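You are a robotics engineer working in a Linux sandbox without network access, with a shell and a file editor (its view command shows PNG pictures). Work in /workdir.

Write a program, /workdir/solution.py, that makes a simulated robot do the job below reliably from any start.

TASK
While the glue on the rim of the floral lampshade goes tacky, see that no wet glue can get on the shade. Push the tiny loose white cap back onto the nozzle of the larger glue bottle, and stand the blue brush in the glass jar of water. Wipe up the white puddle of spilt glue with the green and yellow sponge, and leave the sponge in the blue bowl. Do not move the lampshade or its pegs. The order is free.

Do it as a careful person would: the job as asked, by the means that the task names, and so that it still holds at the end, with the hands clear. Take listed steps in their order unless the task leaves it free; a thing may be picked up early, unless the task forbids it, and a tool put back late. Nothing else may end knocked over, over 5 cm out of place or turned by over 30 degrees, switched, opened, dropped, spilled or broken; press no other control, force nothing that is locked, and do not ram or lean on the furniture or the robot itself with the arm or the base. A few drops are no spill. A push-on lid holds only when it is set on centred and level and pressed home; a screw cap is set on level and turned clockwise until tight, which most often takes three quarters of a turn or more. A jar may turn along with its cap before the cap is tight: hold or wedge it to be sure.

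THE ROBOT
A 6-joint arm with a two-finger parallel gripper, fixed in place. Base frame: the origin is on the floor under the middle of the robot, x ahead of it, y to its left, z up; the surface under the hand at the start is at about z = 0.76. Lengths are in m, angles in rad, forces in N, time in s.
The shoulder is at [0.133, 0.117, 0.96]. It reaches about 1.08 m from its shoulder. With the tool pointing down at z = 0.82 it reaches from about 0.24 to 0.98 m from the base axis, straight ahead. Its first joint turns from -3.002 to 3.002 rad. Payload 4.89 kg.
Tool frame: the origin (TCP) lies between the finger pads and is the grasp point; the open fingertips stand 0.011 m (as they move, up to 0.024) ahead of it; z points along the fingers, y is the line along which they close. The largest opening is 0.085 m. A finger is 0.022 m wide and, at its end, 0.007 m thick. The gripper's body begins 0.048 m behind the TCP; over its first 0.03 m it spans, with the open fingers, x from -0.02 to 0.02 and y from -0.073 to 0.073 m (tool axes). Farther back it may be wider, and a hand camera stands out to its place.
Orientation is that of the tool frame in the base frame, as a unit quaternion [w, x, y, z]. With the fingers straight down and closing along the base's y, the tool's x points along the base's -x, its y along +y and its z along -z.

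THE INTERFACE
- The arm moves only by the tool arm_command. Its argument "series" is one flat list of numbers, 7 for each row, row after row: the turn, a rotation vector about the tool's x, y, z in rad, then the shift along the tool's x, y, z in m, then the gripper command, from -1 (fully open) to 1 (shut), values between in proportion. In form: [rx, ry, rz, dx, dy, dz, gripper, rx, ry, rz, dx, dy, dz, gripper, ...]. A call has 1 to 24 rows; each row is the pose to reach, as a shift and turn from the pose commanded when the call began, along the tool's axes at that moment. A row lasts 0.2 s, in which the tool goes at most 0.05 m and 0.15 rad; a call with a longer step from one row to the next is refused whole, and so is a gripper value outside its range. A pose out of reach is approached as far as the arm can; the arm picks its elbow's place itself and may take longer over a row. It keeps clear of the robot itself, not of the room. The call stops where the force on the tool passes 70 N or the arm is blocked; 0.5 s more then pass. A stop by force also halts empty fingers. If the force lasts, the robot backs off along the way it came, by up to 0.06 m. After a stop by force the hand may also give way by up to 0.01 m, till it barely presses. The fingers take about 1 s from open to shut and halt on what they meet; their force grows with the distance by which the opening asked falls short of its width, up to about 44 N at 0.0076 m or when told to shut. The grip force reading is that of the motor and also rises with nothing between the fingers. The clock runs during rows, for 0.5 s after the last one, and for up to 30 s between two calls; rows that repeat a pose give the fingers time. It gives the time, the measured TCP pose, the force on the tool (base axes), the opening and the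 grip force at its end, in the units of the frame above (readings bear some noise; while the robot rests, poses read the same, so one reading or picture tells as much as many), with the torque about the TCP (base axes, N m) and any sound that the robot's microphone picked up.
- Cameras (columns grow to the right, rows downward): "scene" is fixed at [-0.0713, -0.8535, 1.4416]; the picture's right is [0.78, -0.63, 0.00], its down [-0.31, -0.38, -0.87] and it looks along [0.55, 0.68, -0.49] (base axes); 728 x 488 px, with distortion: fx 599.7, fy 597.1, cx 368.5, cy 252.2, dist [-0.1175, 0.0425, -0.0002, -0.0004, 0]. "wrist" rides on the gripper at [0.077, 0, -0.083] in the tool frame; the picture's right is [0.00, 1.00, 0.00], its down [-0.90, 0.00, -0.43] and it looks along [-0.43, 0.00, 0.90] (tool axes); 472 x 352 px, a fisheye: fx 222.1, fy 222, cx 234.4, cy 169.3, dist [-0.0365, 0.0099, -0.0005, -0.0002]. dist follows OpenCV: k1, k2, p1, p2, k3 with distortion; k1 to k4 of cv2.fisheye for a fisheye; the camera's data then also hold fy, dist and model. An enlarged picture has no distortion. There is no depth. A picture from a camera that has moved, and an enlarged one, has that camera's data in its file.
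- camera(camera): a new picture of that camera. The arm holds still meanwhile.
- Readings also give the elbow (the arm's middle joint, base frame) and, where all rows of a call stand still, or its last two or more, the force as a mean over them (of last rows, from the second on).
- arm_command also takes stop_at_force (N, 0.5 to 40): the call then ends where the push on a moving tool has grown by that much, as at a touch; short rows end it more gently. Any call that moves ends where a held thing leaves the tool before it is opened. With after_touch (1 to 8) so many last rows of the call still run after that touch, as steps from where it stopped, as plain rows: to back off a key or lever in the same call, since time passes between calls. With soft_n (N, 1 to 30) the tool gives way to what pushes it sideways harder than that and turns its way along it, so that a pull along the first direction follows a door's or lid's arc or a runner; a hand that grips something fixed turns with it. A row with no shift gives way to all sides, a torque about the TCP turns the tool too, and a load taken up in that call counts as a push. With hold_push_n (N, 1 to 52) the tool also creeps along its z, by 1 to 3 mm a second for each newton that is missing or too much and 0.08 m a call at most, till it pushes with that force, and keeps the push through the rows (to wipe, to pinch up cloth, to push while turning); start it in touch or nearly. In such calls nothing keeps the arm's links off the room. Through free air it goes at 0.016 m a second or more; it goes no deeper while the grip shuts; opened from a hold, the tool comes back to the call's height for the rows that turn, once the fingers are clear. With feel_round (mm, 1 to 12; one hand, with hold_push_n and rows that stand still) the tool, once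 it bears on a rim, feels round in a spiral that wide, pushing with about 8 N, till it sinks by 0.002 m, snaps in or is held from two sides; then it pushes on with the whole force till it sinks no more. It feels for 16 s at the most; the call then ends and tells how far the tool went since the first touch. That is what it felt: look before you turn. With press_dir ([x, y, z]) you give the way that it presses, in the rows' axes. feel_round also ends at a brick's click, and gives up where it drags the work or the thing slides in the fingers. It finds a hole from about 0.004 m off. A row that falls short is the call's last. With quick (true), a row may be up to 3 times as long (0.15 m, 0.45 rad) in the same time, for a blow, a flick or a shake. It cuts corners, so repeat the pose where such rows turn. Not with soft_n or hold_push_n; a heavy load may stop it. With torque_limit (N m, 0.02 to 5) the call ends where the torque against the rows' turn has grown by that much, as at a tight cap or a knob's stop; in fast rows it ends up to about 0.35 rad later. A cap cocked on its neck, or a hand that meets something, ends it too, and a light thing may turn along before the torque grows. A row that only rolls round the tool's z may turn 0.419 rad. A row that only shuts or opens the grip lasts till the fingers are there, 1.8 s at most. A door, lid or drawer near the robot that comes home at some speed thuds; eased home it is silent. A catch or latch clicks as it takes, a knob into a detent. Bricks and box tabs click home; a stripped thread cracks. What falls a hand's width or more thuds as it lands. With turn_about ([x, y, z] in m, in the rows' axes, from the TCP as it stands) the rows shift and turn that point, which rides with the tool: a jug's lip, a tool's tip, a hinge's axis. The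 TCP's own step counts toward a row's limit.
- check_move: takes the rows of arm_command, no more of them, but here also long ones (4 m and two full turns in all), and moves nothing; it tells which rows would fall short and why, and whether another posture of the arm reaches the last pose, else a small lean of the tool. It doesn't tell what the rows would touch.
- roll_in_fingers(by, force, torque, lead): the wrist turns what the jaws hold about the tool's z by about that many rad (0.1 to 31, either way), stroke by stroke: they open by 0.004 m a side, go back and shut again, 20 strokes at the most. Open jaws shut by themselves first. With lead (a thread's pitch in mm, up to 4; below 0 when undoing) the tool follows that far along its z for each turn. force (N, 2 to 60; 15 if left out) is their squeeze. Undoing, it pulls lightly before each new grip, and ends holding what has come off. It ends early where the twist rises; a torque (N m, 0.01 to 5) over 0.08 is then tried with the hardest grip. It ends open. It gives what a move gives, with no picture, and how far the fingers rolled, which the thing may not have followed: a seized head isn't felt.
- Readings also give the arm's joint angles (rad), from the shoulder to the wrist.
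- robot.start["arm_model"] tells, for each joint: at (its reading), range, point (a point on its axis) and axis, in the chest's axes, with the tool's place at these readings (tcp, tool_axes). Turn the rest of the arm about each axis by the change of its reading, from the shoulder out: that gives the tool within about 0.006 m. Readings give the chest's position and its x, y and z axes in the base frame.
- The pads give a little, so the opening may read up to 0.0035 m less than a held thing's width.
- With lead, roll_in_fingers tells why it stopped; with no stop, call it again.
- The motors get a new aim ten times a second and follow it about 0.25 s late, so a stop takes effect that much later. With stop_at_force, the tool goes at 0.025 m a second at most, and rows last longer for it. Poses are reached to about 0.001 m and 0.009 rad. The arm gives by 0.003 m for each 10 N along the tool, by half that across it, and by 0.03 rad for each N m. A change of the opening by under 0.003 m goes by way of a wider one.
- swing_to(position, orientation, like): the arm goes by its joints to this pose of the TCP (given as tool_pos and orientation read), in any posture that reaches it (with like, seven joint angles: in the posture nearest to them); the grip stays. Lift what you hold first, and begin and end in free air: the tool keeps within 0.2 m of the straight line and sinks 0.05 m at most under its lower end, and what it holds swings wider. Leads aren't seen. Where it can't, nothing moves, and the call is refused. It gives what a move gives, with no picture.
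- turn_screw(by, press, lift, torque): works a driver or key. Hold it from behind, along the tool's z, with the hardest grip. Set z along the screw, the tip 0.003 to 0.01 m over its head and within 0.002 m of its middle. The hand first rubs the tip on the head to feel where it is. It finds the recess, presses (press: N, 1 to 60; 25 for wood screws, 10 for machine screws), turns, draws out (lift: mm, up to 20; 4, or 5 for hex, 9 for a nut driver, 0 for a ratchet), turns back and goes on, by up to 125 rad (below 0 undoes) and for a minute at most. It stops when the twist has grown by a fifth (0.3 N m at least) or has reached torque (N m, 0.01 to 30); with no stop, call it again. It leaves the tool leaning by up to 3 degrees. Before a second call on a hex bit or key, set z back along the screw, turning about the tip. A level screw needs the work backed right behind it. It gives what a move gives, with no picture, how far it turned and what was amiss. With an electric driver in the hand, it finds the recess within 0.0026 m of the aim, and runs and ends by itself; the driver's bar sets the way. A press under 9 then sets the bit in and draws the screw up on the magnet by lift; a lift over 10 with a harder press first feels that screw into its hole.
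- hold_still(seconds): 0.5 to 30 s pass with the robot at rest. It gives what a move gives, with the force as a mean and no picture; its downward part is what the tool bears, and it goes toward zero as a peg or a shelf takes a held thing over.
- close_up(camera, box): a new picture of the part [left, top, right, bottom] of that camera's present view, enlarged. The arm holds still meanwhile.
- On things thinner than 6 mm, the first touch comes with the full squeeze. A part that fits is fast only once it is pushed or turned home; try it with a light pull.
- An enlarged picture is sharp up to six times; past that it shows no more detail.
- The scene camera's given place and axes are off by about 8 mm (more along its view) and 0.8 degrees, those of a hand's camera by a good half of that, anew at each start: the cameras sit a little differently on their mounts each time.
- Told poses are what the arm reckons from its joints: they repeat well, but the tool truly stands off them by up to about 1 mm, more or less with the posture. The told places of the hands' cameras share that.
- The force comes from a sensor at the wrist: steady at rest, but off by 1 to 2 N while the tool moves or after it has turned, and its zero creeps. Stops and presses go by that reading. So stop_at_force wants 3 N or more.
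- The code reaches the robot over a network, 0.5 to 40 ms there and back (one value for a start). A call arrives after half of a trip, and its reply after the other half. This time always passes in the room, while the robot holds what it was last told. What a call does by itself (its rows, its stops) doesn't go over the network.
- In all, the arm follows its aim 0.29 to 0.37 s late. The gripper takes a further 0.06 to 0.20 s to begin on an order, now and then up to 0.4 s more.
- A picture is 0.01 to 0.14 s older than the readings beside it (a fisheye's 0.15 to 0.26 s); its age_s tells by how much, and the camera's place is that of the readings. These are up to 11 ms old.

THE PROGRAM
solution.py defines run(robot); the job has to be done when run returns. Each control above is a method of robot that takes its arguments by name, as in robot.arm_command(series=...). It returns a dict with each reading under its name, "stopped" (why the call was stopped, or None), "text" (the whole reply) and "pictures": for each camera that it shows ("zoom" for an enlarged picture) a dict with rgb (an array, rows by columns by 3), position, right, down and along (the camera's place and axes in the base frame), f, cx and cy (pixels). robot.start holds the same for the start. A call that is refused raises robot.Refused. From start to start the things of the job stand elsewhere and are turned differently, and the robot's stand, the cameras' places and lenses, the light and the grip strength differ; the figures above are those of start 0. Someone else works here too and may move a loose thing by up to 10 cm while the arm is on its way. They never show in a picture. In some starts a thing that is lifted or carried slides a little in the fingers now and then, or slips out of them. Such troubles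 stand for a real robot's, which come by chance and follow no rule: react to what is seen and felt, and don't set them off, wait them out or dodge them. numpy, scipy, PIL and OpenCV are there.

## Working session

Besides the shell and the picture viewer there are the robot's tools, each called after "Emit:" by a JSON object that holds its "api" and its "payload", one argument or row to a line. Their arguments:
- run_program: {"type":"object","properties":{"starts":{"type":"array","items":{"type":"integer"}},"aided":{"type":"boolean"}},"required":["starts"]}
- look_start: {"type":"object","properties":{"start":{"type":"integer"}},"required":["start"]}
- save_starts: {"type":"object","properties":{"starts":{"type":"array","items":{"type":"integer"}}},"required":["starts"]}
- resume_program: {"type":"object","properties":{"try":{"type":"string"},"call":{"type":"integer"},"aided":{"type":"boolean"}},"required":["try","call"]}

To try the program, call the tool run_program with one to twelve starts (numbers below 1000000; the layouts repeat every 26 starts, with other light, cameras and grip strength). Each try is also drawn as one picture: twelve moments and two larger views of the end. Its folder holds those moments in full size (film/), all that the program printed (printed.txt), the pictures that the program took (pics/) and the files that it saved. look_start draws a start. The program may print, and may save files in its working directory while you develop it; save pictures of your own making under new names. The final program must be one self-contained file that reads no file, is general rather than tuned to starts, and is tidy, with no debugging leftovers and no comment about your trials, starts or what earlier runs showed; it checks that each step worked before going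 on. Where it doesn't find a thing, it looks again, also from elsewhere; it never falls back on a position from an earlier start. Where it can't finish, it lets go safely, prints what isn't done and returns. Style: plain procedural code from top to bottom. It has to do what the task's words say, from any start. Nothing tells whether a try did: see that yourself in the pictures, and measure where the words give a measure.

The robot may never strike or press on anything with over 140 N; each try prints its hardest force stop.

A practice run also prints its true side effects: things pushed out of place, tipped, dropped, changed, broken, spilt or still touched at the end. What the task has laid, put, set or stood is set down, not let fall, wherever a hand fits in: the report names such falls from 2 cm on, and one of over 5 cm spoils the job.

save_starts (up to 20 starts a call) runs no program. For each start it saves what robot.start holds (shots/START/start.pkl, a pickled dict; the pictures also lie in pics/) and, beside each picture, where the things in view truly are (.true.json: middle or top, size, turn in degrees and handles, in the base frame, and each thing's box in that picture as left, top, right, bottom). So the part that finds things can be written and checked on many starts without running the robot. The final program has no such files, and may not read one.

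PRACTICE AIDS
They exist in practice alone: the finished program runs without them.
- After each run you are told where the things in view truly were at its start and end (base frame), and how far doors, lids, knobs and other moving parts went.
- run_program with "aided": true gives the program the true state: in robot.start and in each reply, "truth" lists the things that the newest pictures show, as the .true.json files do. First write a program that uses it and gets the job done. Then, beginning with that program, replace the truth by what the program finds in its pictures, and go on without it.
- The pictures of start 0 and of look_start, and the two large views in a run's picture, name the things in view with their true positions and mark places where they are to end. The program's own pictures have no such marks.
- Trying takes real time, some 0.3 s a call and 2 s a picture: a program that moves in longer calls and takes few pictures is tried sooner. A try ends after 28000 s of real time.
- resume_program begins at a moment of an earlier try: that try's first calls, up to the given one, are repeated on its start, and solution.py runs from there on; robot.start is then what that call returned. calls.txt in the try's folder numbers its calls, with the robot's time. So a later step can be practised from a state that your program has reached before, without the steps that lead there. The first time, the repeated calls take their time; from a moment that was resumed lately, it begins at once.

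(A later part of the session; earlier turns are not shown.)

```bash
cd /workdir; ls; ls src dev; wc -l src/*; cat dev/build.sh
```

```text
__pycache__
dev
pics
runs
shots
solution.py
src
start0
dev:
base.py
bench.py
bench2.py
build.sh
edit.py
env.py
hooks.py
lay.py
layouts.txt
ld.py
lg.sh
m.png
mapplot.py
mont.py
mounts.pkl
p_brush.png
p_cap.png
p_jar.png
prof.py
sheet.py
sheet_a.png
sheet_b.png
sheet_c.png
t1.py
t10.py
t11.py
t12.py
t13.py
t14.py
t15.py
t2.py
t3.py
t4.py
t5.py
t6.py
t7.py
t8.py
t9.py
t9b.py
vis.py
x_collect.py

src:
a_head.py
b_geometry.py
c_motion.py
d_camera.py
e_depth.py
f_find.py
g_outline.py
h_spot.py
i_plan.py
j_look.py
k_jobs.py
   60 src/a_head.py
  105 src/b_geometry.py
   66 src/c_motion.py
  121 src/d_camera.py
   40 src/e_depth.py
   66 src/f_find.py
   58 src/g_outline.py
  121 src/h_spot.py
   85 src/i_plan.py
   90 src/j_look.py
  346 src/k_jobs.py
 1158 total
#!/bin/bash
# dev/build.sh [final]
cd /workdir
cat src/*.py > solution.py
[ "$1" = final ] || cat dev/hooks.py >> solution.py
python3 -m py_compile solution.py && wc -l solution.py
```

```bash
cd /workdir; cat src/a_head.py src/b_geometry.py src/c_motion.py src/d_camera.py src/e_depth.py
```

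```text
"""Clears wet glue away from a lampshade: wipes up the puddle, caps the bottle and stands the brush in water.

A pose is (x, y, z, yaw, tilt): the fingers point down at tilt 0, and a positive tilt raises the hand camera.
A thing is known by its foot ('at') and its axis; the brush's foot is the tip of its bristles.
"""
import cv2
import numpy as np
from scipy import ndimage
from scipy.optimize import least_squares, minimize
from scipy.spatial import cKDTree
from scipy.spatial.transform import Rotation

TABLE = 0.76
AREA = (0.12, 1.12, -1.05, 0.25)
WOOD = np.array([130, 102, 68])
UP = np.array([0.0, 0.0, 1.0])
WIDE = 0.085
EYE = np.array([0.077, 0.0, -0.083])
YAWS = np.radians(np.arange(-270, 181, 15))

# The hand's stops on its round over the table: x, y, yaw, tilt.
ROUND = [(0.60, -0.17, 0.0, 0.0), (0.56, -0.10, 0.4, -0.8), (0.40, -0.14, 0.0, 0.0), (0.38, -0.38, 0.0, 0.0),
         (0.36, -0.66, 0.0, 0.0), (0.55, -0.58, 0.0, 0.0), (0.62, -0.52, -0.4, -0.5), (0.68, -0.36, 0.0, -0.5),
         (0.76, -0.22, -0.5, -0.5), (0.77, -0.08, -1.0, -0.3), (0.68, -0.16, 0.7, -0.8), (0.69, -0.39, -0.4, 0.0),
         (0.56, -0.36, 1.2, 0.0), (0.50, -0.46, -1.9, 0.0)]

# Profiles of the round things: height above the foot, radius.
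SHAPES = {'bowl': [(0, 0.045), (0.025, 0.060), (0.046, 0.068)],
          'jar': [(0, 0.029), (0.004, 0.0325), (0.0735, 0.033), (0.080, 0.030), (0.090, 0.030)],
          'bottle': [(0, 0.024), (0.0055, 0.0265), (0.124, 0.0265), (0.136, 0.014), (0.138, 0.0145), (0.1535, 0.0145),
                     (0.154, 0.007), (0.160, 0.007), (0.181, 0.002)],
          'cap': [(0, 0.0077), (0.014, 0.0072), (0.026, 0.0035), (0.029, 0.002)],
          'brush': [(0, 0.0065), (0.043, 0.0068), (0.0485, 0.004), (0.130, 0.004), (0.185, 0.0028)]}

# Discs of colour by which round things are spotted: tint, height, radius, weight.
DISCS = {'bowl': [('blue', 0.044, 0.066, 0.4), ('pale', 0.044, 0.066, 0.6)],
         'jar': [('glass', 0.005, 0.032, 0.5), ('glass', 0.085, 0.032, 0.5)],
         'bottle': [('pale', 0.120, 0.025, 0.3), ('pale', 0.150, 0.014, 0.3), ('magenta', 0.060, 0.026, 0.2),
                    ('pale', 0.005, 0.026, 0.2)],
         'cap': [('pale', 0.008, 0.007, 0.5), ('pale', 0.014, 0.007, 0.5)]}

GOOD_FIT = {'bowl': 0.5, 'jar': 0.35, 'bottle': 0.35, 'cap': 0.42, 'brush': 0.5}
ANY_WAY = [None, *np.radians(np.arange(0, 360, 60))]
FERRULE = 0.047
RESTS = {'cap': 0.0075, 'brush': 0.004}
PINCHED_AT = {'cap': (0.008,), 'brush': (0.128, 0.115, 0.142)}
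RAISED_BY = {'cap': 0.045, 'brush': 0.11}

state = {}
things = {}


class Setback(Exception):
    """A step did not work; the message says which."""


class NoRoom(Setback):
    """The hand cannot get to any of the poses that would do."""


# ---------------------------------------------------------------- the hand and the arm

def unit(v):
    return v / np.maximum(np.linalg.norm(v, axis=-1, keepdims=True), 1e-9)


def wrap(angle):
    return (angle + np.pi) % (2 * np.pi) - np.pi


def heading(yaw):
    return np.stack([np.cos(yaw), np.sin(yaw), 0 * yaw], -1)


def combinations(*values):
    return np.stack(np.meshgrid(*values, indexing='ij'), -1).reshape(-1, len(values))


def axes(pose):
    """The tool's x, y and z as columns."""
    c, s, ct, st = np.cos(pose[..., 3]), np.sin(pose[..., 3]), np.cos(pose[..., 4]), np.sin(pose[..., 4])
    rows = (-c * ct, -s, -c * st), (-s * ct, c, -s * st), (st, 0 * s, -ct)
    return np.stack([np.stack(row, -1) for row in rows], -2)


def pose_for(place, offset, yaw, tilt):
    """The poses that bring the point `offset` of the tool to `place`."""
    yaw, tilt = np.broadcast_arrays(yaw, tilt)
    pose = np.stack([0 * yaw, 0 * yaw, 0 * yaw, yaw, tilt], -1).astype(float)
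    pose[..., :3] = place - (axes(pose) @ np.asarray(offset, float)[..., None])[..., 0]
    return pose


def shifted(pose, by):
    pose = np.array(pose, float)
    pose[..., :3] += by
    return pose


def fingertip(width):
    """How far the fingertips stand ahead of the TCP at this opening."""
    return 0.024 - 0.057 * (1 - np.cos(np.arcsin((width / 2 - 0.006) / 0.057)))


def hand_spheres(width):
    """Spheres (x, y, z, radius) in the tool frame that cover the hand; the last two are its camera."""
    tip, y = fingertip(width), width / 2
    side = [(x, y + 0.0035, tip - z, 0.0048) for x in (-0.007, 0, 0.007) for z in (0.0045, 0.013, 0.022, 0.031)]
    side += [(0, y + 0.010, tip - 0.044, 0.015), (0, y + 0.020, tip - 0.056, 0.015),
             (0, y / 2 + 0.038, tip / 2 - 0.062, 0.015), (0, 0.054 + y / 10, -0.072, 0.016),
             (0, y / 2 + 0.010, tip / 2 - 0.062, 0.019), (0, 0.030, -0.085, 0.022)]
    body = [(0, 0, -0.068, 0.021), (0, 0, -0.105, 0.034), (0, 0, -0.135, 0.040), (0, 0, -0.170, 0.041),
            (0, 0, -0.205, 0.042), (-0.043, 0, -0.088, 0.018), (-0.043, 0, -0.110, 0.018),
            (0.052, 0, -0.115, 0.015), (0.083, 0, -0.095, 0.022)]
    return np.array(side + [(a, -b, c, r) for a, b, c, r in side] + body)


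def load_spheres():
    """Spheres in the tool frame that cover what the hand holds."""
    held = state['held']
    if not held:
        return np.zeros((0, 4))
    if held['name'] == 'sponge':
        return combinations(held['at'][0] + np.array([-0.03, -0.01, 0.01, 0.03]), (-0.015, 0.015), (0.016,), (0.018,))
    height, radius = np.array(SHAPES[held['name']]).T
    steps = np.arange(0.004, height[-1], 0.007)
    return np.c_[held['at'] + np.outer(steps, held['axis']), np.interp(steps, height, radius)]


def measure_arm(start):
    """The lengths of the arm's links, from its model."""
    model = start['arm_model']
    real = [any(axis) for axis in model['axis']]
    point, side = np.array(model['point'])[real], np.array(model['axis'][1])
    flat = point - np.outer(point @ side, side)
    outward = np.array(model['axis'][-2])
    centre = point[4] + outward * ((point[5] - point[4]) @ outward)
    return {'base': point[0] + start['chest position'], 'upper': np.linalg.norm(flat[2] - flat[1]),
            'fore': np.linalg.norm(flat[3] - flat[2]), 'offset': (point[4] - point[0]) @ side,
            'wrist': np.linalg.norm(centre - point[4]), 'hand': np.linalg.norm(model['tcp'] - centre),
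            'roll': model['range'][-1][1]}


def arm_spheres(poses):
    """Centres of spheres that cover the forearm and the wrist, and whether each pose is within reach."""
    arm, frame = state['arm'], axes(poses)
    centre = poses[:, :3] - arm['hand'] * frame[..., 2] - arm['base']
    radius = np.maximum(np.hypot(centre[:, 0], centre[:, 1]), 0.15)
    swing = np.arctan2(centre[:, 1], centre[:, 0]) - np.arcsin(arm['offset'] / radius)
    ahead, side = heading(swing), heading(swing + np.pi / 2)
    back = unit(np.cross(side, frame[..., 2]))
    joint = centre + arm['wrist'] * back
    wrist = joint - arm['offset'] * side
    span = np.linalg.norm(wrist, axis=1)
    bend = (span ** 2 + arm['upper'] ** 2 - arm['fore'] ** 2) / (2 * span * arm['upper'])
    rise = np.arctan2(wrist[:, 2], np.sum(wrist * ahead, 1)) + np.arccos(np.clip(bend, -1, 1))
    elbow = arm['upper'] * (np.cos(rise)[:, None] * ahead + np.sin(rise)[:, None] * UP)
    roll = np.arctan2(-np.sum(back * frame[..., 1], 1), np.sum(back * frame[..., 0], 1))
    roll = swing - poses[:, 3] + wrap(roll - swing + poses[:, 3])
    reached = ((span < arm['upper'] + arm['fore'] - 0.012) & (span > 0.14) & (radius > 0.18)
               & (np.abs(roll) < arm['roll'] - 0.08) & (np.abs(np.sum(side * frame[..., 2], 1)) < 0.85))
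    spheres = [elbow + (wrist - elbow) * k for k in (0.4, 0.55, 0.7, 0.85, 1)] + [(wrist + joint) / 2, joint, centre]
    return np.stack(spheres, 1) + arm['base'], reached


# ---------------------------------------------------------------- moving

def note(reply):
    state['reply'] = reply
    state['heard'] += str(reply.get('heard') or '')
    return reply


def measured():
    """The pose that the arm reports, with its yaw counted on from the commanded one."""
    frame = Rotation.from_quat(np.roll(state['reply']['orientation'], -1)).as_matrix()
    yaw = state['pose'][3] + wrap(np.arctan2(-frame[0, 1], frame[1, 1]) - state['pose'][3])
    return np.r_[state['reply']['tool_pos'], yaw, np.arctan2(frame[2, 0], -frame[2, 2])], frame


def line(start, end, step=0.04, turn=0.13):
    change = end - start
    count = int(np.ceil(max(np.linalg.norm(change[:3]) / step, np.linalg.norm(change[3:]) / turn, 1)))
    return start + change * np.linspace(0, 1, count + 1)[1:, None]


def rows(poses):
    turns = Rotation.from_matrix(state['frame'].T @ axes(poses)).as_rotvec()
    for i in range(1, len(turns)):
        if np.linalg.norm(turns[i] - turns[i - 1]) > np.pi:
            turns[i] -= 2 * np.pi * unit(turns[i])
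    shifts = (poses[:, :3] - state['pose'][:3]) @ state['frame']
    return np.c_[turns, shifts, np.full(len(poses), 1 - 2 * state['opening'] / WIDE)].ravel().tolist()


def follow(robot, poses, **options):
    """Runs through the poses, one to a row; returns why it stopped early, or None."""
    for first in range(0, len(poses), 24):
        part = poses[first:first + 24]
        reply = note(robot.arm_command(series=rows(part), **options))
        if reply['stopped'] or np.linalg.norm(reply['tool_pos'] - part[-1, :3]) > 0.02:
            state['pose'] = part[np.argmin(np.linalg.norm(part[:, :3] - reply['tool_pos'], axis=1))]
            note(robot.hold_still(seconds=0.5))
            state['pose'], state['frame'] = measured()
            return reply['stopped'] or 'the pose is out of reach'
        state['pose'], state['frame'] = part[-1], axes(part[-1])
    return None


def move(robot, pose, step=0.04):
    stopped = follow(robot, line(state['pose'], pose, step))
    if stopped:
        raise Setback(f'a move ended early: {stopped}')


def touch(robot, pose, force, step=0.004):
    """Goes slowly towards the pose; tells whether it met something with this force on the way."""
    stopped = follow(robot, line(state['pose'], pose, step), stop_at_force=force)
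    if stopped and 'force' not in stopped:
        raise Setback(f'a move ended early: {stopped}')
    return bool(stopped)


def set_fingers(robot, opening):
    """Opens or shuts the fingers; gives the width at which they came to rest."""
    if opening != state['opening']:
        state['opening'] = opening
        follow(robot, state['pose'][None])
    return state['reply']['grip_width']


# ---------------------------------------------------------------- the hand camera

def camera_pose(pic, mount=None):
    """The camera's true place and axes: the told ones, corrected by how it sits on its mount."""
    mount = state['mount'] if mount is None else mount
    told = np.column_stack([pic['right'], pic['down'], pic['along']])
    return pic['position'] + told @ mount[:3], told @ Rotation.from_rotvec(mount[3:]).as_matrix()


def project(pic, points):
    eye, frame = camera_pose(pic)
    x, y, z = np.moveaxis((np.asarray(points) - eye) @ frame, -1, 0)
    if pic.get('model') == 'fisheye':
        r = np.hypot(x, y) + 1e-12
        angle = np.arctan2(r, z)
        scale = angle * np.polyval([*pic['dist'][::-1], 1], angle * angle) / r
    else:
        scale = 1 / np.maximum(z, 1e-6)
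    return np.stack([pic['cx'] + pic['f'] * scale * x, pic['cy'] + pic.get('fy', pic['f']) * scale * y], -1) - 0.5


def rays(pic, pixels, mount=None):
    x, y = (pixels[..., 0] + 0.5 - pic['cx']) / pic['f'], (pixels[..., 1] + 0.5 - pic['cy']) / pic.get('fy', pic['f'])
    z = np.ones_like(x)
    if pic.get('model') == 'fisheye':
        angle = r = np.hypot(x, y) + 1e-12
        for _ in range(4):
            angle = r / np.polyval([*pic['dist'][::-1], 1], angle * angle)
        z = r / np.tan(angle)
    eye, frame = camera_pose(pic, mount)
    return eye, unit(np.stack([x, y, z], -1) @ frame.T)


def on_table(pic, pixels, mount=None):
    eye, ray = rays(pic, pixels, mount)
    return eye + ray * ((TABLE - eye[2]) / np.minimum(ray[..., 2:], -1e-3))


def clear_view(pic, slack):
    """The pixels that show the room rather than the hand or the lens's black rim."""
    height, width = pic['rgb'].shape[:2]
    eye, ray = rays(pic, np.stack(np.meshgrid(np.arange(1.5, width, 4), np.arange(1.5, height, 4)), -1))
    clear = ray @ pic['along'] > np.cos(1.0)
    for *centre, radius in pic['hand']:
        towards = pic['pose'][:3] + axes(pic['pose']) @ centre - eye
        clear &= ray @ unit(towards) < np.cos(np.arcsin((radius + slack) / np.linalg.norm(towards)))
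    return cv2.resize(clear.astype(np.uint8), (width, height), interpolation=cv2.INTER_NEAREST)


def prepare(pic):
    pic['gray'] = cv2.cvtColor(pic['rgb'], cv2.COLOR_RGB2GRAY).astype(np.float32)
    pic['clear'] = clear_view(pic, 0.003 if state['mount'].any() else 0.009)
    return pic


def photo(robot):
    note(robot.hold_still(seconds=0.5))
    pic = robot.camera(camera='wrist')['pictures']['wrist']
    hand = np.vstack([hand_spheres(state['reply']['grip_width'])[:-2], load_spheres()])
    return prepare(dict(pic, pose=measured()[0], hand=hand))


def enlarge(robot, pic, points, margin):
    """A close-up of the part of the picture that shows these points."""
    pixels = project(pic, np.reshape(points, (-1, 3)))
    size = np.array(pic['rgb'].shape[1::-1])
    border = margin * pic['f'] / np.linalg.norm(np.reshape(points, (-1, 3)).mean(0) - pic['position'])
    half = np.clip(np.ptp(pixels, axis=0).max() / 2 + border, 30, 130)
    middle = np.clip((pixels.min(0) + pixels.max(0)) / 2, half + 1, size - half - 1)
    zoom = robot.close_up(camera='wrist', box=np.r_[middle - half, middle + half].tolist())['pictures']['zoom']
    return prepare(dict(zoom, pose=pic['pose'], hand=pic['hand']))


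def grid(area, cell, z=TABLE):
    x, y = np.meshgrid(np.arange(*area[:2], cell), np.arange(*area[2:], cell), indexing='ij')
    return np.stack([x, y, np.full_like(x, z)], -1)


def around(point, reach):
    return point[0] - reach, point[0] + reach, point[1] - reach, point[1] + reach


def sample(pic, image, points):
    """What the image shows at a 2-D array of points in space, and which of them are in clear view."""
    pixels = project(pic, points).astype(np.float32)
    return cv2.remap(image, pixels, None, cv2.INTER_LINEAR), cv2.remap(pic['clear'], pixels, None, cv2.INTER_NEAREST) > 0


def calibrate(pics):
    """Finds how the camera sits on the hand by making its pictures of the table top agree."""
    cell = 0.002
    table = grid(AREA, cell)
    for levels in (3, 1, 0):
        tops = []
        for pic in pics:
            top, seen = sample(pic, pic['gray'], table)
            seen &= np.linalg.norm(table[..., :2] - pic['position'][:2], axis=-1) < 1.1 * (pic['position'][2] - TABLE)
            grain = cv2.GaussianBlur(top, (0, 0), 0.8) - cv2.GaussianBlur(top, (0, 0), 5)
            grain /= np.sqrt(cv2.GaussianBlur(grain * grain, (0, 0), 5) + 2)
            tops.append((np.clip(128 + 50 * grain, 0, 255).astype(np.uint8),
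                         cv2.erode(seen.astype(np.uint8), np.ones((21, 21), np.uint8))))
        pairs = []
        for i, j in zip(*np.triu_indices(len(pics), 1)):
            shared = tops[i][1] & tops[j][1]
            if shared.sum() < 12000 or np.linalg.norm(pics[i]['position'] - pics[j]['position']) > 0.3:
                continue
            here = cv2.goodFeaturesToTrack(tops[i][0], 100, 0.05, 12, mask=shared, blockSize=15)
            there, found, error = cv2.calcOpticalFlowPyrLK(tops[i][0], tops[j][0], here, None, maxLevel=levels)
            good = (found[:, 0] > 0) & (error[:, 0] < 28) & (np.linalg.norm(here - there, axis=-1)[:, 0] < 3 + 6 * levels)
            ends = [table[0, 0] + cell * np.c_[v[good, 0, ::-1], np.zeros(good.sum())] for v in (here, there)]
            pairs.append((pics[i], project(pics[i], ends[0]), pics[j], project(pics[j], ends[1])))

        def gaps(mount):
            apart = [(on_table(a, u, mount) - on_table(b, v, mount))[:, :2].ravel() for a, u, b, v in pairs]
            return np.concatenate(apart + [0.02 * mount])

        state['mount'] = least_squares(gaps, state['mount'], loss='cauchy', f_scale=0.0005 * (1 + levels),
                                       x_scale=0.005).x
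    return np.median(np.abs(gaps(state['mount'])))


# ---------------------------------------------------------------- what stands in the way

def depth_map(one, other):
    """Matches two pictures taken side by side; gives the first camera, its axes, its rays and their lengths."""
    left, right = sorted((one, other), key=lambda pic: pic['position'] @ one['right'])
    eye, second = camera_pose(left)[0], camera_pose(right)[0]
    across = unit(second - eye)
    ahead = unit(left['along'] - across * (left['along'] @ across))
    frame = np.column_stack([across, np.cross(ahead, across), ahead])
    most = 96
    sideways, downward = np.meshgrid(np.arange(-220 - most, 220) / 220, np.arange(-190, 190) / 220)
    ray = np.stack([np.sin(sideways), np.cos(sideways) * np.sin(downward), np.cos(sideways) * np.cos(downward)], -1) @ frame.T
    (a, seen_a), (b, seen_b) = sample(left, left['rgb'], eye + ray), sample(right, right['rgb'], second + ray)
    matcher = cv2.StereoSGBM_create(0, most, 5, P1=600, P2=3000, disp12MaxDiff=1, uniquenessRatio=12,
                                    speckleWindowSize=80, speckleRange=2, mode=cv2.STEREO_SGBM_MODE_HH)
    shift = matcher.compute(a * seen_a[..., None], b * seen_b[..., None]) / 16
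    row, column = np.indices(shift.shape)
    seen_a, seen_b = (ndimage.binary_erosion(seen, iterations=3) for seen in (seen_a, seen_b))
    good = (shift > 2) & seen_a & seen_b[row, np.clip(column - shift, 0, column.max()).astype(int)]
    length = np.linalg.norm(second - eye) * np.cos(sideways - shift / 220) / np.sin(np.maximum(shift, 1) / 220)
    return eye, frame, ray[:, most:], np.where(good, length, np.nan)[:, most:]


def raised_points(pics):
    """Points well above the table that several picture pairs agree on and that the others do not see through."""
    maps = [depth_map(a, b) for a, b in zip(pics[::2], pics[1::2])]
    points = np.concatenate([(eye + ray * length[..., None])[length < 0.6] for eye, _, ray, length in maps])
    points = points[np.all((points > (AREA[0], AREA[2], TABLE + 0.035)) & (points < (AREA[1], AREA[3], 1.3)), axis=1)]
    points = np.unique(np.round(points / 0.004), axis=0) * 0.004
    votes, doubts = np.zeros(len(points)), np.zeros(len(points))
    for eye, frame, _, length in maps:
        x, y, z = ((points - eye) @ frame).T
        far = np.sqrt(x * x + y * y + z * z)
        at = 190 + 220 * np.arctan2(y, z), 220 + 220 * np.arcsin(x / far)
        gap = (ndimage.map_coordinates(length, at, order=0, cval=np.nan) - far) / (0.003 + 0.045 * far ** 2)
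        votes += np.abs(gap) < 1
        doubts += gap > 2
    return points[(votes >= 2) & (votes > 2 * doubts)]
```

```bash
cd /workdir; cat src/f_find.py src/g_outline.py src/h_spot.py src/i_plan.py
```

```text
# ---------------------------------------------------------------- finding things by their colour

def balance_colours(pics):
    """Scales the colours so that the wooden table top has its usual brown whatever the light and the camera."""
    table = grid((0.3, 0.9, -0.8, 0.0), 0.008)
    wood = np.concatenate([colour[seen] for colour, seen in (sample(pic, pic['rgb'], table) for pic in pics)])
    state['gain'] = (WOOD / np.median(wood, axis=0)).astype(np.float32)


def tint(pic, name):
    """How strongly each pixel shows a tint: about 0 on wood in sun or shade, and 1 on a thing of that tint."""
    if name not in pic:
        r, g, b = np.moveaxis(cv2.GaussianBlur(pic['rgb'], (0, 0), 0.6) * state['gain'], -1, 0)
        pale, green, unclipped = b - 0.55 * r, g - np.maximum(r, b), pic['rgb'].min(axis=2) < 215
        pic.update(pale=(pale - 5) / 45, white=np.minimum(pale / 45, np.minimum(r, b) / 70 - 1.2) - 0.5,
                   green=(green - 2) / (0.25 * g + 5), magenta=unclipped * (np.minimum(r, b) - g) / 20,
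                   blue=unclipped * np.minimum(b - r + 5, 2 * (b - g) + 20) / 25,
                   gaudy=np.abs(g - 0.55 * r - 0.45 * b) / 50, aqua=(g - r) / 25,
                   glass=unclipped * np.min([(g - r + 8) / 15, (38 - green) / 10, (g - 40) / 25], axis=0))
    return pic[name]


def top_view(pics, name, cells, share=0.5):
    """A map of a tint on a level grid: the value that all but this share of the pictures reach."""
    layers = []
    for pic in pics:
        value, seen = sample(pic, tint(pic, name), cells)
        offset = pic['position'] - cells
        steep = np.linalg.norm(offset[..., :2], axis=-1) < np.maximum(1.3 * offset[..., 2], 0.2)
        layers.append(np.where(seen & steep, np.clip(value, 0, 1), np.nan))
    layers = np.sort(layers, axis=0)
    rank = np.maximum(np.isfinite(layers).sum(0) - 1, 0) * share
    return np.nan_to_num(np.take_along_axis(layers, rank.astype(int)[None], 0)[0])


def round_candidates(pics, name, area):
    """Places where the thing's discs of colour stand out against their surroundings, the likeliest first."""
    cell, score = 0.002 if name == 'cap' else 0.004, []
    for colour, height, radius, weight in DISCS[name]:
        cells = grid(area, cell, TABLE + height)
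        reach = int((radius + 0.016) / cell)
        far = cell * np.hypot(*np.mgrid[-reach:reach + 1, -reach:reach + 1])
        disc, ring = far < radius, (far > radius + 0.004) & (far < radius + 0.016)
        view = top_view(pics, colour, cells, 0.35)
        around = cv2.filter2D(view, -1, ring / ring.sum())
        if name == 'cap':
            around = (around + cv2.dilate(view, ring.astype(np.uint8))) / 2
        score.append(weight * (cv2.filter2D(view, -1, disc / disc.sum()) - around))
    score = np.sum(score, axis=0)
    peaks = np.argwhere((score == ndimage.maximum_filter(score, 9)) & (score > 0.15))
    return sorted(((score[i, j], np.r_[cells[i, j, :2], TABLE]) for i, j in peaks), key=lambda peak: -peak[0])


def patches(pics, colour, height, area, cell=0.002):
    """The connected patches of a tint at this height: their points, middle, long direction, length and width."""
    cells = grid(area, cell, TABLE + height)
    labels, _ = ndimage.label(top_view(pics, colour, cells) > 0.5, np.ones((3, 3)))
    for label, box in enumerate(ndimage.find_objects(labels), 1):
        points = cells[box][labels[box] == label]
        if len(points) >= 4:
            middle, sides, angle = cv2.minAreaRect(points[:, :2].astype(np.float32))
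            yield {'points': points, 'area': len(points) * cell ** 2, 'at': np.r_[middle, TABLE],
                   'yaw': np.radians(angle + 90 * (sides[0] < sides[1])),
                   'length': max(sides) + cell, 'width': min(sides) + cell}


# ---------------------------------------------------------------- measuring round things by their outline

def rings(name, foot, axis=UP):
    """Circles about the thing's axis that give its shape."""
    height, radius = np.array(SHAPES[name]).T[..., None, None]
    across = unit(np.cross(axis, np.eye(3)[np.argmin(np.abs(axis))]))
    angle = np.linspace(0, 2 * np.pi, 32, endpoint=False)[:, None]
    return foot + height * axis + radius * (np.cos(angle) * across + np.sin(angle) * np.cross(axis, across))


def edges(pic, colour, blur):
    """As complex numbers: the way in which the tint grows at each pixel, and the doubled angle of any change in colour."""
    if (colour, blur) not in pic:
        image = np.dstack([tint(pic, colour), np.sqrt(pic['rgb'] * state['gain']) / 6])
        down, right = np.gradient(cv2.GaussianBlur(image, (0, 0), blur), axis=(0, 1))
        slope, faint = right + 1j * down, (0.2 / blur) ** 2
        pic[colour, blur] = np.dstack([slope[..., 0] / np.sqrt(np.abs(slope[..., 0]) ** 2 + faint),
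                                       np.sum(slope ** 2, 2) / (np.sum(np.abs(slope) ** 2, 2) + faint)]).astype(np.complex64)
    return pic[colour, blur]


def outline(pic, shape):
    """The pixels along the shape's outline that are in clear view, their inward normals, and their share."""
    corners = np.round(16 * np.clip(project(pic, shape), -999, 1999)).astype(np.int32)
    mask = np.zeros_like(pic['clear'])
    for pair in zip(corners, corners[1:]):
        cv2.fillConvexPoly(mask, cv2.convexHull(np.concatenate(pair)), 1, shift=4)
    contours = cv2.findContours(mask, cv2.RETR_EXTERNAL, cv2.CHAIN_APPROX_NONE)[0]
    contour = contours[0][:, 0] if contours else np.zeros((1, 2), int)
    normal = unit(np.roll(contour, -2, 0) - np.roll(contour, 2, 0))[:, ::-1] * (1, -1)
    shown = (pic['clear'][contour[:, 1], contour[:, 0]] > 0) & np.all((contour > 1) & (contour + 2 < mask.shape[::-1]), 1)
    return contour[shown], normal[shown], shown.mean()


def support(pic, shape, colour, blur):
    """How well the edges in the picture follow the outline of a shape of this tint, from 0 to 1."""
    pixels, normal, share = outline(pic, shape)
    slopes = edges(pic, colour, blur)[pixels[:, 1], pixels[:, 0]]
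    growing, changing = (slopes * (normal @ (1, -1j))[:, None] ** (1, 2)).real.T
    return np.mean(np.maximum(growing, -0.5 * growing) + changing) / 2 if share > 0.5 else 0.0


def fit_outline(pics, shape, colour, guess, steps, rounds):
    """Adjusts the parameters of shape() till its outline fits the pictures; gives them and each picture's support."""
    def fits(values):
        return np.array([support(pic, shape(values), colour, blur) for pic, blur in zip(pics, blurs)])

    best, size = np.array(guess, float), np.array(steps, float)
    middle = shape(best).mean((0, 1))
    for _ in range(rounds):
        blurs = [round(np.clip(0.5 * size[0] * pic['f'] / np.linalg.norm(middle - pic['position']), 1.5, 12))
                 for pic in pics]
        options = {'initial_simplex': np.vstack([best, best + np.diag(size)]), 'maxfev': 14 * len(best), 'xatol': 0, 'fatol': 0}
        best = minimize(lambda values: -fits(values).sum(), best, method='Nelder-Mead', options=options).x
        size /= 2
    return best, fits(best)


# ---------------------------------------------------------------- where each thing is

def standing(name, values):
    return {'at': np.r_[values, TABLE], 'axis': UP}


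def lying(name, values):
    """A thing on its side, from its middle's x and y and its yaw."""
    x, y, yaw = values
    return {'at': np.array([x, y, TABLE + RESTS[name]]) - SHAPES[name][-1][0] / 2 * heading(yaw), 'axis': heading(yaw)}


def fit_round(pics, name, middle, yaws, rounds):
    """The thing near this middle that fits the pictures best: lying along one of the yaws, or standing for None."""
    found = []
    for yaw in yaws:
        posture, guess = (standing, middle[:2]) if yaw is None else (lying, np.r_[middle[:2], yaw])
        steps = (0.0045, 0.0045, 0.009 / SHAPES[name][-1][0])[:len(guess)]
        values, fits = fit_outline(pics, lambda v: rings(name, *posture(name, v).values()),
                                   'aqua' if name == 'jar' else 'pale', guess, steps, rounds)
        found.append(dict(posture(name, values), fits=fits))
    return max(found, key=lambda thing: thing['fits'].mean())


def spot_round(pics, name, area):
    """Likely places of a round thing, judged by colour and outline in several pictures."""
    yaws = ANY_WAY if name == 'cap' and name in state['last'] else [None]
    for colour, foot in round_candidates(pics, name, area)[:5]:
        views = [pic for pic in pics if outline(pic, rings(name, foot))[2] > 0.7]
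        views = sorted(views, key=lambda pic: np.linalg.norm(pic['position'] - foot))[:8]
        if views:
            thing = fit_round(views[::1 + len(views) // 5], name, foot, yaws, 2)
            yield dict(thing, score=colour * thing['fits'].mean() ** 2)


def spot_sponge(pics, area):
    for patch in patches(pics, 'green', 0.032, area):
        misfit = abs(patch['length'] - 0.091) + abs(patch['width'] - 0.062)
        if misfit < 0.035 and patch['area'] > 0.75 * patch['length'] * patch['width']:
            yield {'at': patch['at'], 'axis': heading(patch['yaw']), 'score': -misfit}


def spot_brush(pics, area):
    """The blue handle is a thin line; the bristles are at the end where a thin pale stretch carries it on."""
    along, across = np.arange(-0.17, 0.17, 0.002), np.array([-0.003, 0, 0.003, -0.017, 0.017])
    for patch in patches(pics, 'blue', 0.005, area):
        if 0.06 < patch['length'] < 0.17 and patch['area'] < 0.016 * patch['length']:
            middle = patch['points'].mean(0)
            axis = np.linalg.svd(patch['points'] - middle, full_matrices=False)[2][0]
            for way in (axis, -axis):
                strip = middle + along[:, None, None] * way + across[:, None] * np.cross(UP, way)
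                pale, blue = top_view(pics, 'pale', strip), top_view(pics, 'blue', strip)[:, :3].max(1)
                head = pale[:, :3].max(1) - pale[:, 3:].mean(1) - blue
                fits = [head[i:i + 24].mean() + blue[i + 26:i + 90].mean() for i in range(len(along) - 90)]
                if max(fits) > 1:
                    yield {'at': middle + along[np.argmax(fits)] * way, 'axis': way, 'score': max(fits)}


def spot_puddle(pics, area):
    """The puddle is white from all sides and has bare wood round it, like paper, but it has no corners."""
    for patch in patches(pics, 'white', 0.0, area):
        hull = cv2.contourArea(cv2.convexHull(patch['points'][:, :2].astype(np.float32)))
        rounded = 1 - hull / (patch['length'] * patch['width'])
        if 0.002 < patch['area'] < 0.014 and patch['length'] < 2 * patch['width']:
            cells = grid(around(patch['at'], patch['length'] / 2 + 0.03), 0.002)
            far = cKDTree(patch['points']).query(cells)[0]
            flat = top_view(pics, 'white', cells, 0.2)[far < 0.002].mean()
            bare = np.maximum(top_view(pics, 'pale', cells, 0.7), top_view(pics, 'gaudy', cells, 0.7)) < 0.5
            if flat > 0.7 and bare[(far > 0.008) & (far < 0.022)].mean() > 0.65 and rounded > 0.15:
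                yield {'at': patch['at'], 'glue': patch['points'], 'score': patch['area'] * rounded * flat}


def spot(pics, name, area=AREA):
    """Where the pictures suggest that the thing is, the likeliest place first."""
    if name in DISCS:
        found = spot_round(pics, name, area)
    else:
        found = {'sponge': spot_sponge, 'brush': spot_brush, 'puddle': spot_puddle}[name](pics, area)
    return sorted(found, key=lambda thing: -thing['score'])


def surface(name):
    """Points on the thing where it is thought to be."""
    thing = things[name]
    if name == 'puddle':
        return thing['glue']
    if name == 'sponge':
        block = combinations(np.linspace(-0.045, 0.045, 12), np.linspace(-0.03, 0.03, 8), (0.008, 0.02, 0.032))
        return thing['at'] + block @ np.array([thing['axis'], np.cross(UP, thing['axis']), UP])
    shape = rings(name, thing['at'], thing['axis'])
    bands = [np.linspace(a, b, 2 + int(np.abs(b - a).max() / 0.008)) for a, b in zip(shape, shape[1:])]
    return np.concatenate(bands).reshape(-1, 3)


def ferrule_shift(pic, brush):
    """How far along the brush its blue handle begins from where it should; None if no such place shows."""
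    along = np.arange(0, 0.1, 0.001)
    strip = brush['at'] + along[:, None, None] * brush['axis'] + np.zeros((1, 2, 3))
    blue = np.clip(sample(pic, tint(pic, 'blue'), strip)[0][:, 0], 0, 1)
    steps = [blue[i:i + 20].mean() - blue[i - 20:i].mean() for i in range(20, 80)]
    return along[20 + np.argmax(steps)] - FERRULE if max(steps) > 0.25 else None


def refine(zooms, name):
    """Fits the thing to close-ups of it; keeps the result and says so if it fits them all."""
    thing = things[name]
    if name == 'sponge':
        found = spot(zooms, name, around(thing['at'], 0.1))
        thing.update(*found[:1])
        return bool(found)
    yaws = [None if thing['axis'][2] > 0.5 else np.arctan2(thing['axis'][1], thing['axis'][0])]
    if name == 'cap' and len(zooms) > 1:
        yaws += ANY_WAY
    found = fit_round(zooms, name, thing['at'] + SHAPES[name][-1][0] / 2 * thing['axis'], yaws, 5)
    shift = ferrule_shift(zooms[-1], found) if name == 'brush' else 0
    if found['fits'].min() < GOOD_FIT[name] or shift is None:
        return False
    thing.update(found, at=found['at'] + shift * found['axis'])
    return True


# ---------------------------------------------------------------- keeping clear

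def map_obstacles(pics):
    """Keeps what stands on the table apart from the things of the job: tall things as columns, low ones as clutter."""
    points, cells = raised_points(pics), grid(AREA, 0.003, TABLE + 0.008)
    low = cells[np.maximum(top_view(pics, 'pale', cells, 0.2), top_view(pics, 'gaudy', cells, 0.2)) > 0.5]
    for name in things:
        known = surface(name)
        footprint = cKDTree(np.linspace(known, known.mean(0), 6).reshape(-1, 3)[:, :2])
        points = points[(footprint.query(points[:, :2])[0] > 0.016) | (points[:, 2] > known[:, 2].max() + 0.04)]
        low = low[footprint.query(low[:, :2])[0] > 0.012]
    points = points[cKDTree(points).query(points, 16)[0][:, -1] < 0.014]
    columns, which = np.unique(np.round(points[:, :2] / 0.006), axis=0, return_inverse=True)
    tops = ndimage.maximum(points[:, 2], which.ravel(), np.arange(len(columns)))
    state['fixed'] = np.array([(*xy * 0.006, z) for xy, top in zip(columns, tops) for z in np.arange(top, TABLE, -0.012)])
    state['clutter'] = cKDTree(low)


def clearance(poses, spheres, skip=(), down=False):
    """The smallest gap round the arm and the tool's spheres at each pose, or -1 where the pose is out of reach.

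    With `down`, the fingers and their load are meant to come close to the table.
    """
    links, reached = arm_spheres(poses)
    gaps = np.full(len(poses), -1.0)
    poses, links = poses[reached], links[reached]
    centres = np.concatenate([poses[:, None, :3] + spheres[:, :3] @ np.swapaxes(axes(poses), 1, 2), links], axis=1)
    radii = np.r_[spheres[:, 3], np.full(links.shape[1], 0.058)]
    solid = cKDTree(np.vstack([state['fixed']] + [surface(name) for name in things if name not in ('puddle', *skip)]))
    gap = np.minimum(solid.query(centres, distance_upper_bound=0.09)[0] - radii, 0.03)
    low = centres[..., 2] < TABLE + 0.05
    soft = np.full(gap.shape, 1.0)
    soft[low] = state['clutter'].query(centres[low], distance_upper_bound=0.05)[0]
    gap = np.minimum(gap, np.maximum(soft - radii, 0) + 0.01)
    front = down & (np.r_[spheres[:, 2], np.full(links.shape[1], -1)] > -0.03)
    gaps[reached] = np.minimum(gap, centres[..., 2] - radii - TABLE + front).min(axis=1)
    return gaps


def tool_spheres():
    return np.vstack([hand_spheres(max(state['opening'], state['reply']['grip_width'])), load_spheres()])


def route(goal):
    """The shortest clear way to the pose: straight, or up, across and down. None if there is none."""
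    start, spheres = state['pose'], tool_spheres()
    ways = [[start, goal]]
    for height, first, second in combinations(np.arange(max(start[2], goal[2]), 1.3, 0.03), (0, 0.12), (0, 0.12)):
        over = [np.r_[pose[:2] * (1 - pull), height, pose[3:]] for pose, pull in ((start, first), (goal, second))]
        ways.append([start, *over, goal])
    ends = clearance(np.array([start, goal]), spheres) - 0.003
    for way in sorted(ways, key=lambda way: np.linalg.norm(np.diff(way, axis=0)[:, :3], axis=1).sum()):
        path = np.concatenate([line(a, b, 0.015, 0.08) for a, b in zip(way, way[1:])])
        away = [np.linalg.norm((path - end) * (1, 1, 0, 0.1, 0.1), axis=1) for end in (start, goal)]
        needed = np.clip(np.minimum(ends[0] + 0.2 * away[0], ends[1] + 0.2 * away[1]), -0.1, 0.024)
        if np.all(clearance(path, spheres) >= needed):
            return np.concatenate([line(a, b) for a, b in zip(way, way[1:])])
    return None


def travel(robot, goal):
    path = route(goal)
    stopped = 'there is no clear way' if path is None else follow(robot, path)
    if stopped:
        raise Setback(f'a move ended early: {stopped}')


def rate(poses, spheres, skip, lift):
    """A cost for each pose that the hand is to come down onto from `lift` above: low where there is room."""
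    gaps = clearance(poses, spheres, skip, down=True)
    return np.where((gaps > 0.002) & arm_spheres(shifted(poses, lift * UP))[1], 200 * (0.025 - np.minimum(gaps, 0.025)), np.inf)


def choose(robot, poses, costs, lift):
    """The cheapest of the poses that the arm can really get to, by way of the place `lift` above it."""
    costs = costs + 0.3 * np.abs(poses[:, 3] - state['pose'][3])
    for best in np.argsort(costs)[:30]:
        path = route(shifted(poses[best], lift * UP)) if np.isfinite(costs[best]) else None
        if path is not None:
            checked = np.vstack([path[::1 + len(path) // 21], path[-1], poses[best]])
            if 'would fall short' not in robot.check_move(series=rows(checked)):
                return poses[best]
    raise NoRoom('there is no room for the hand')
```

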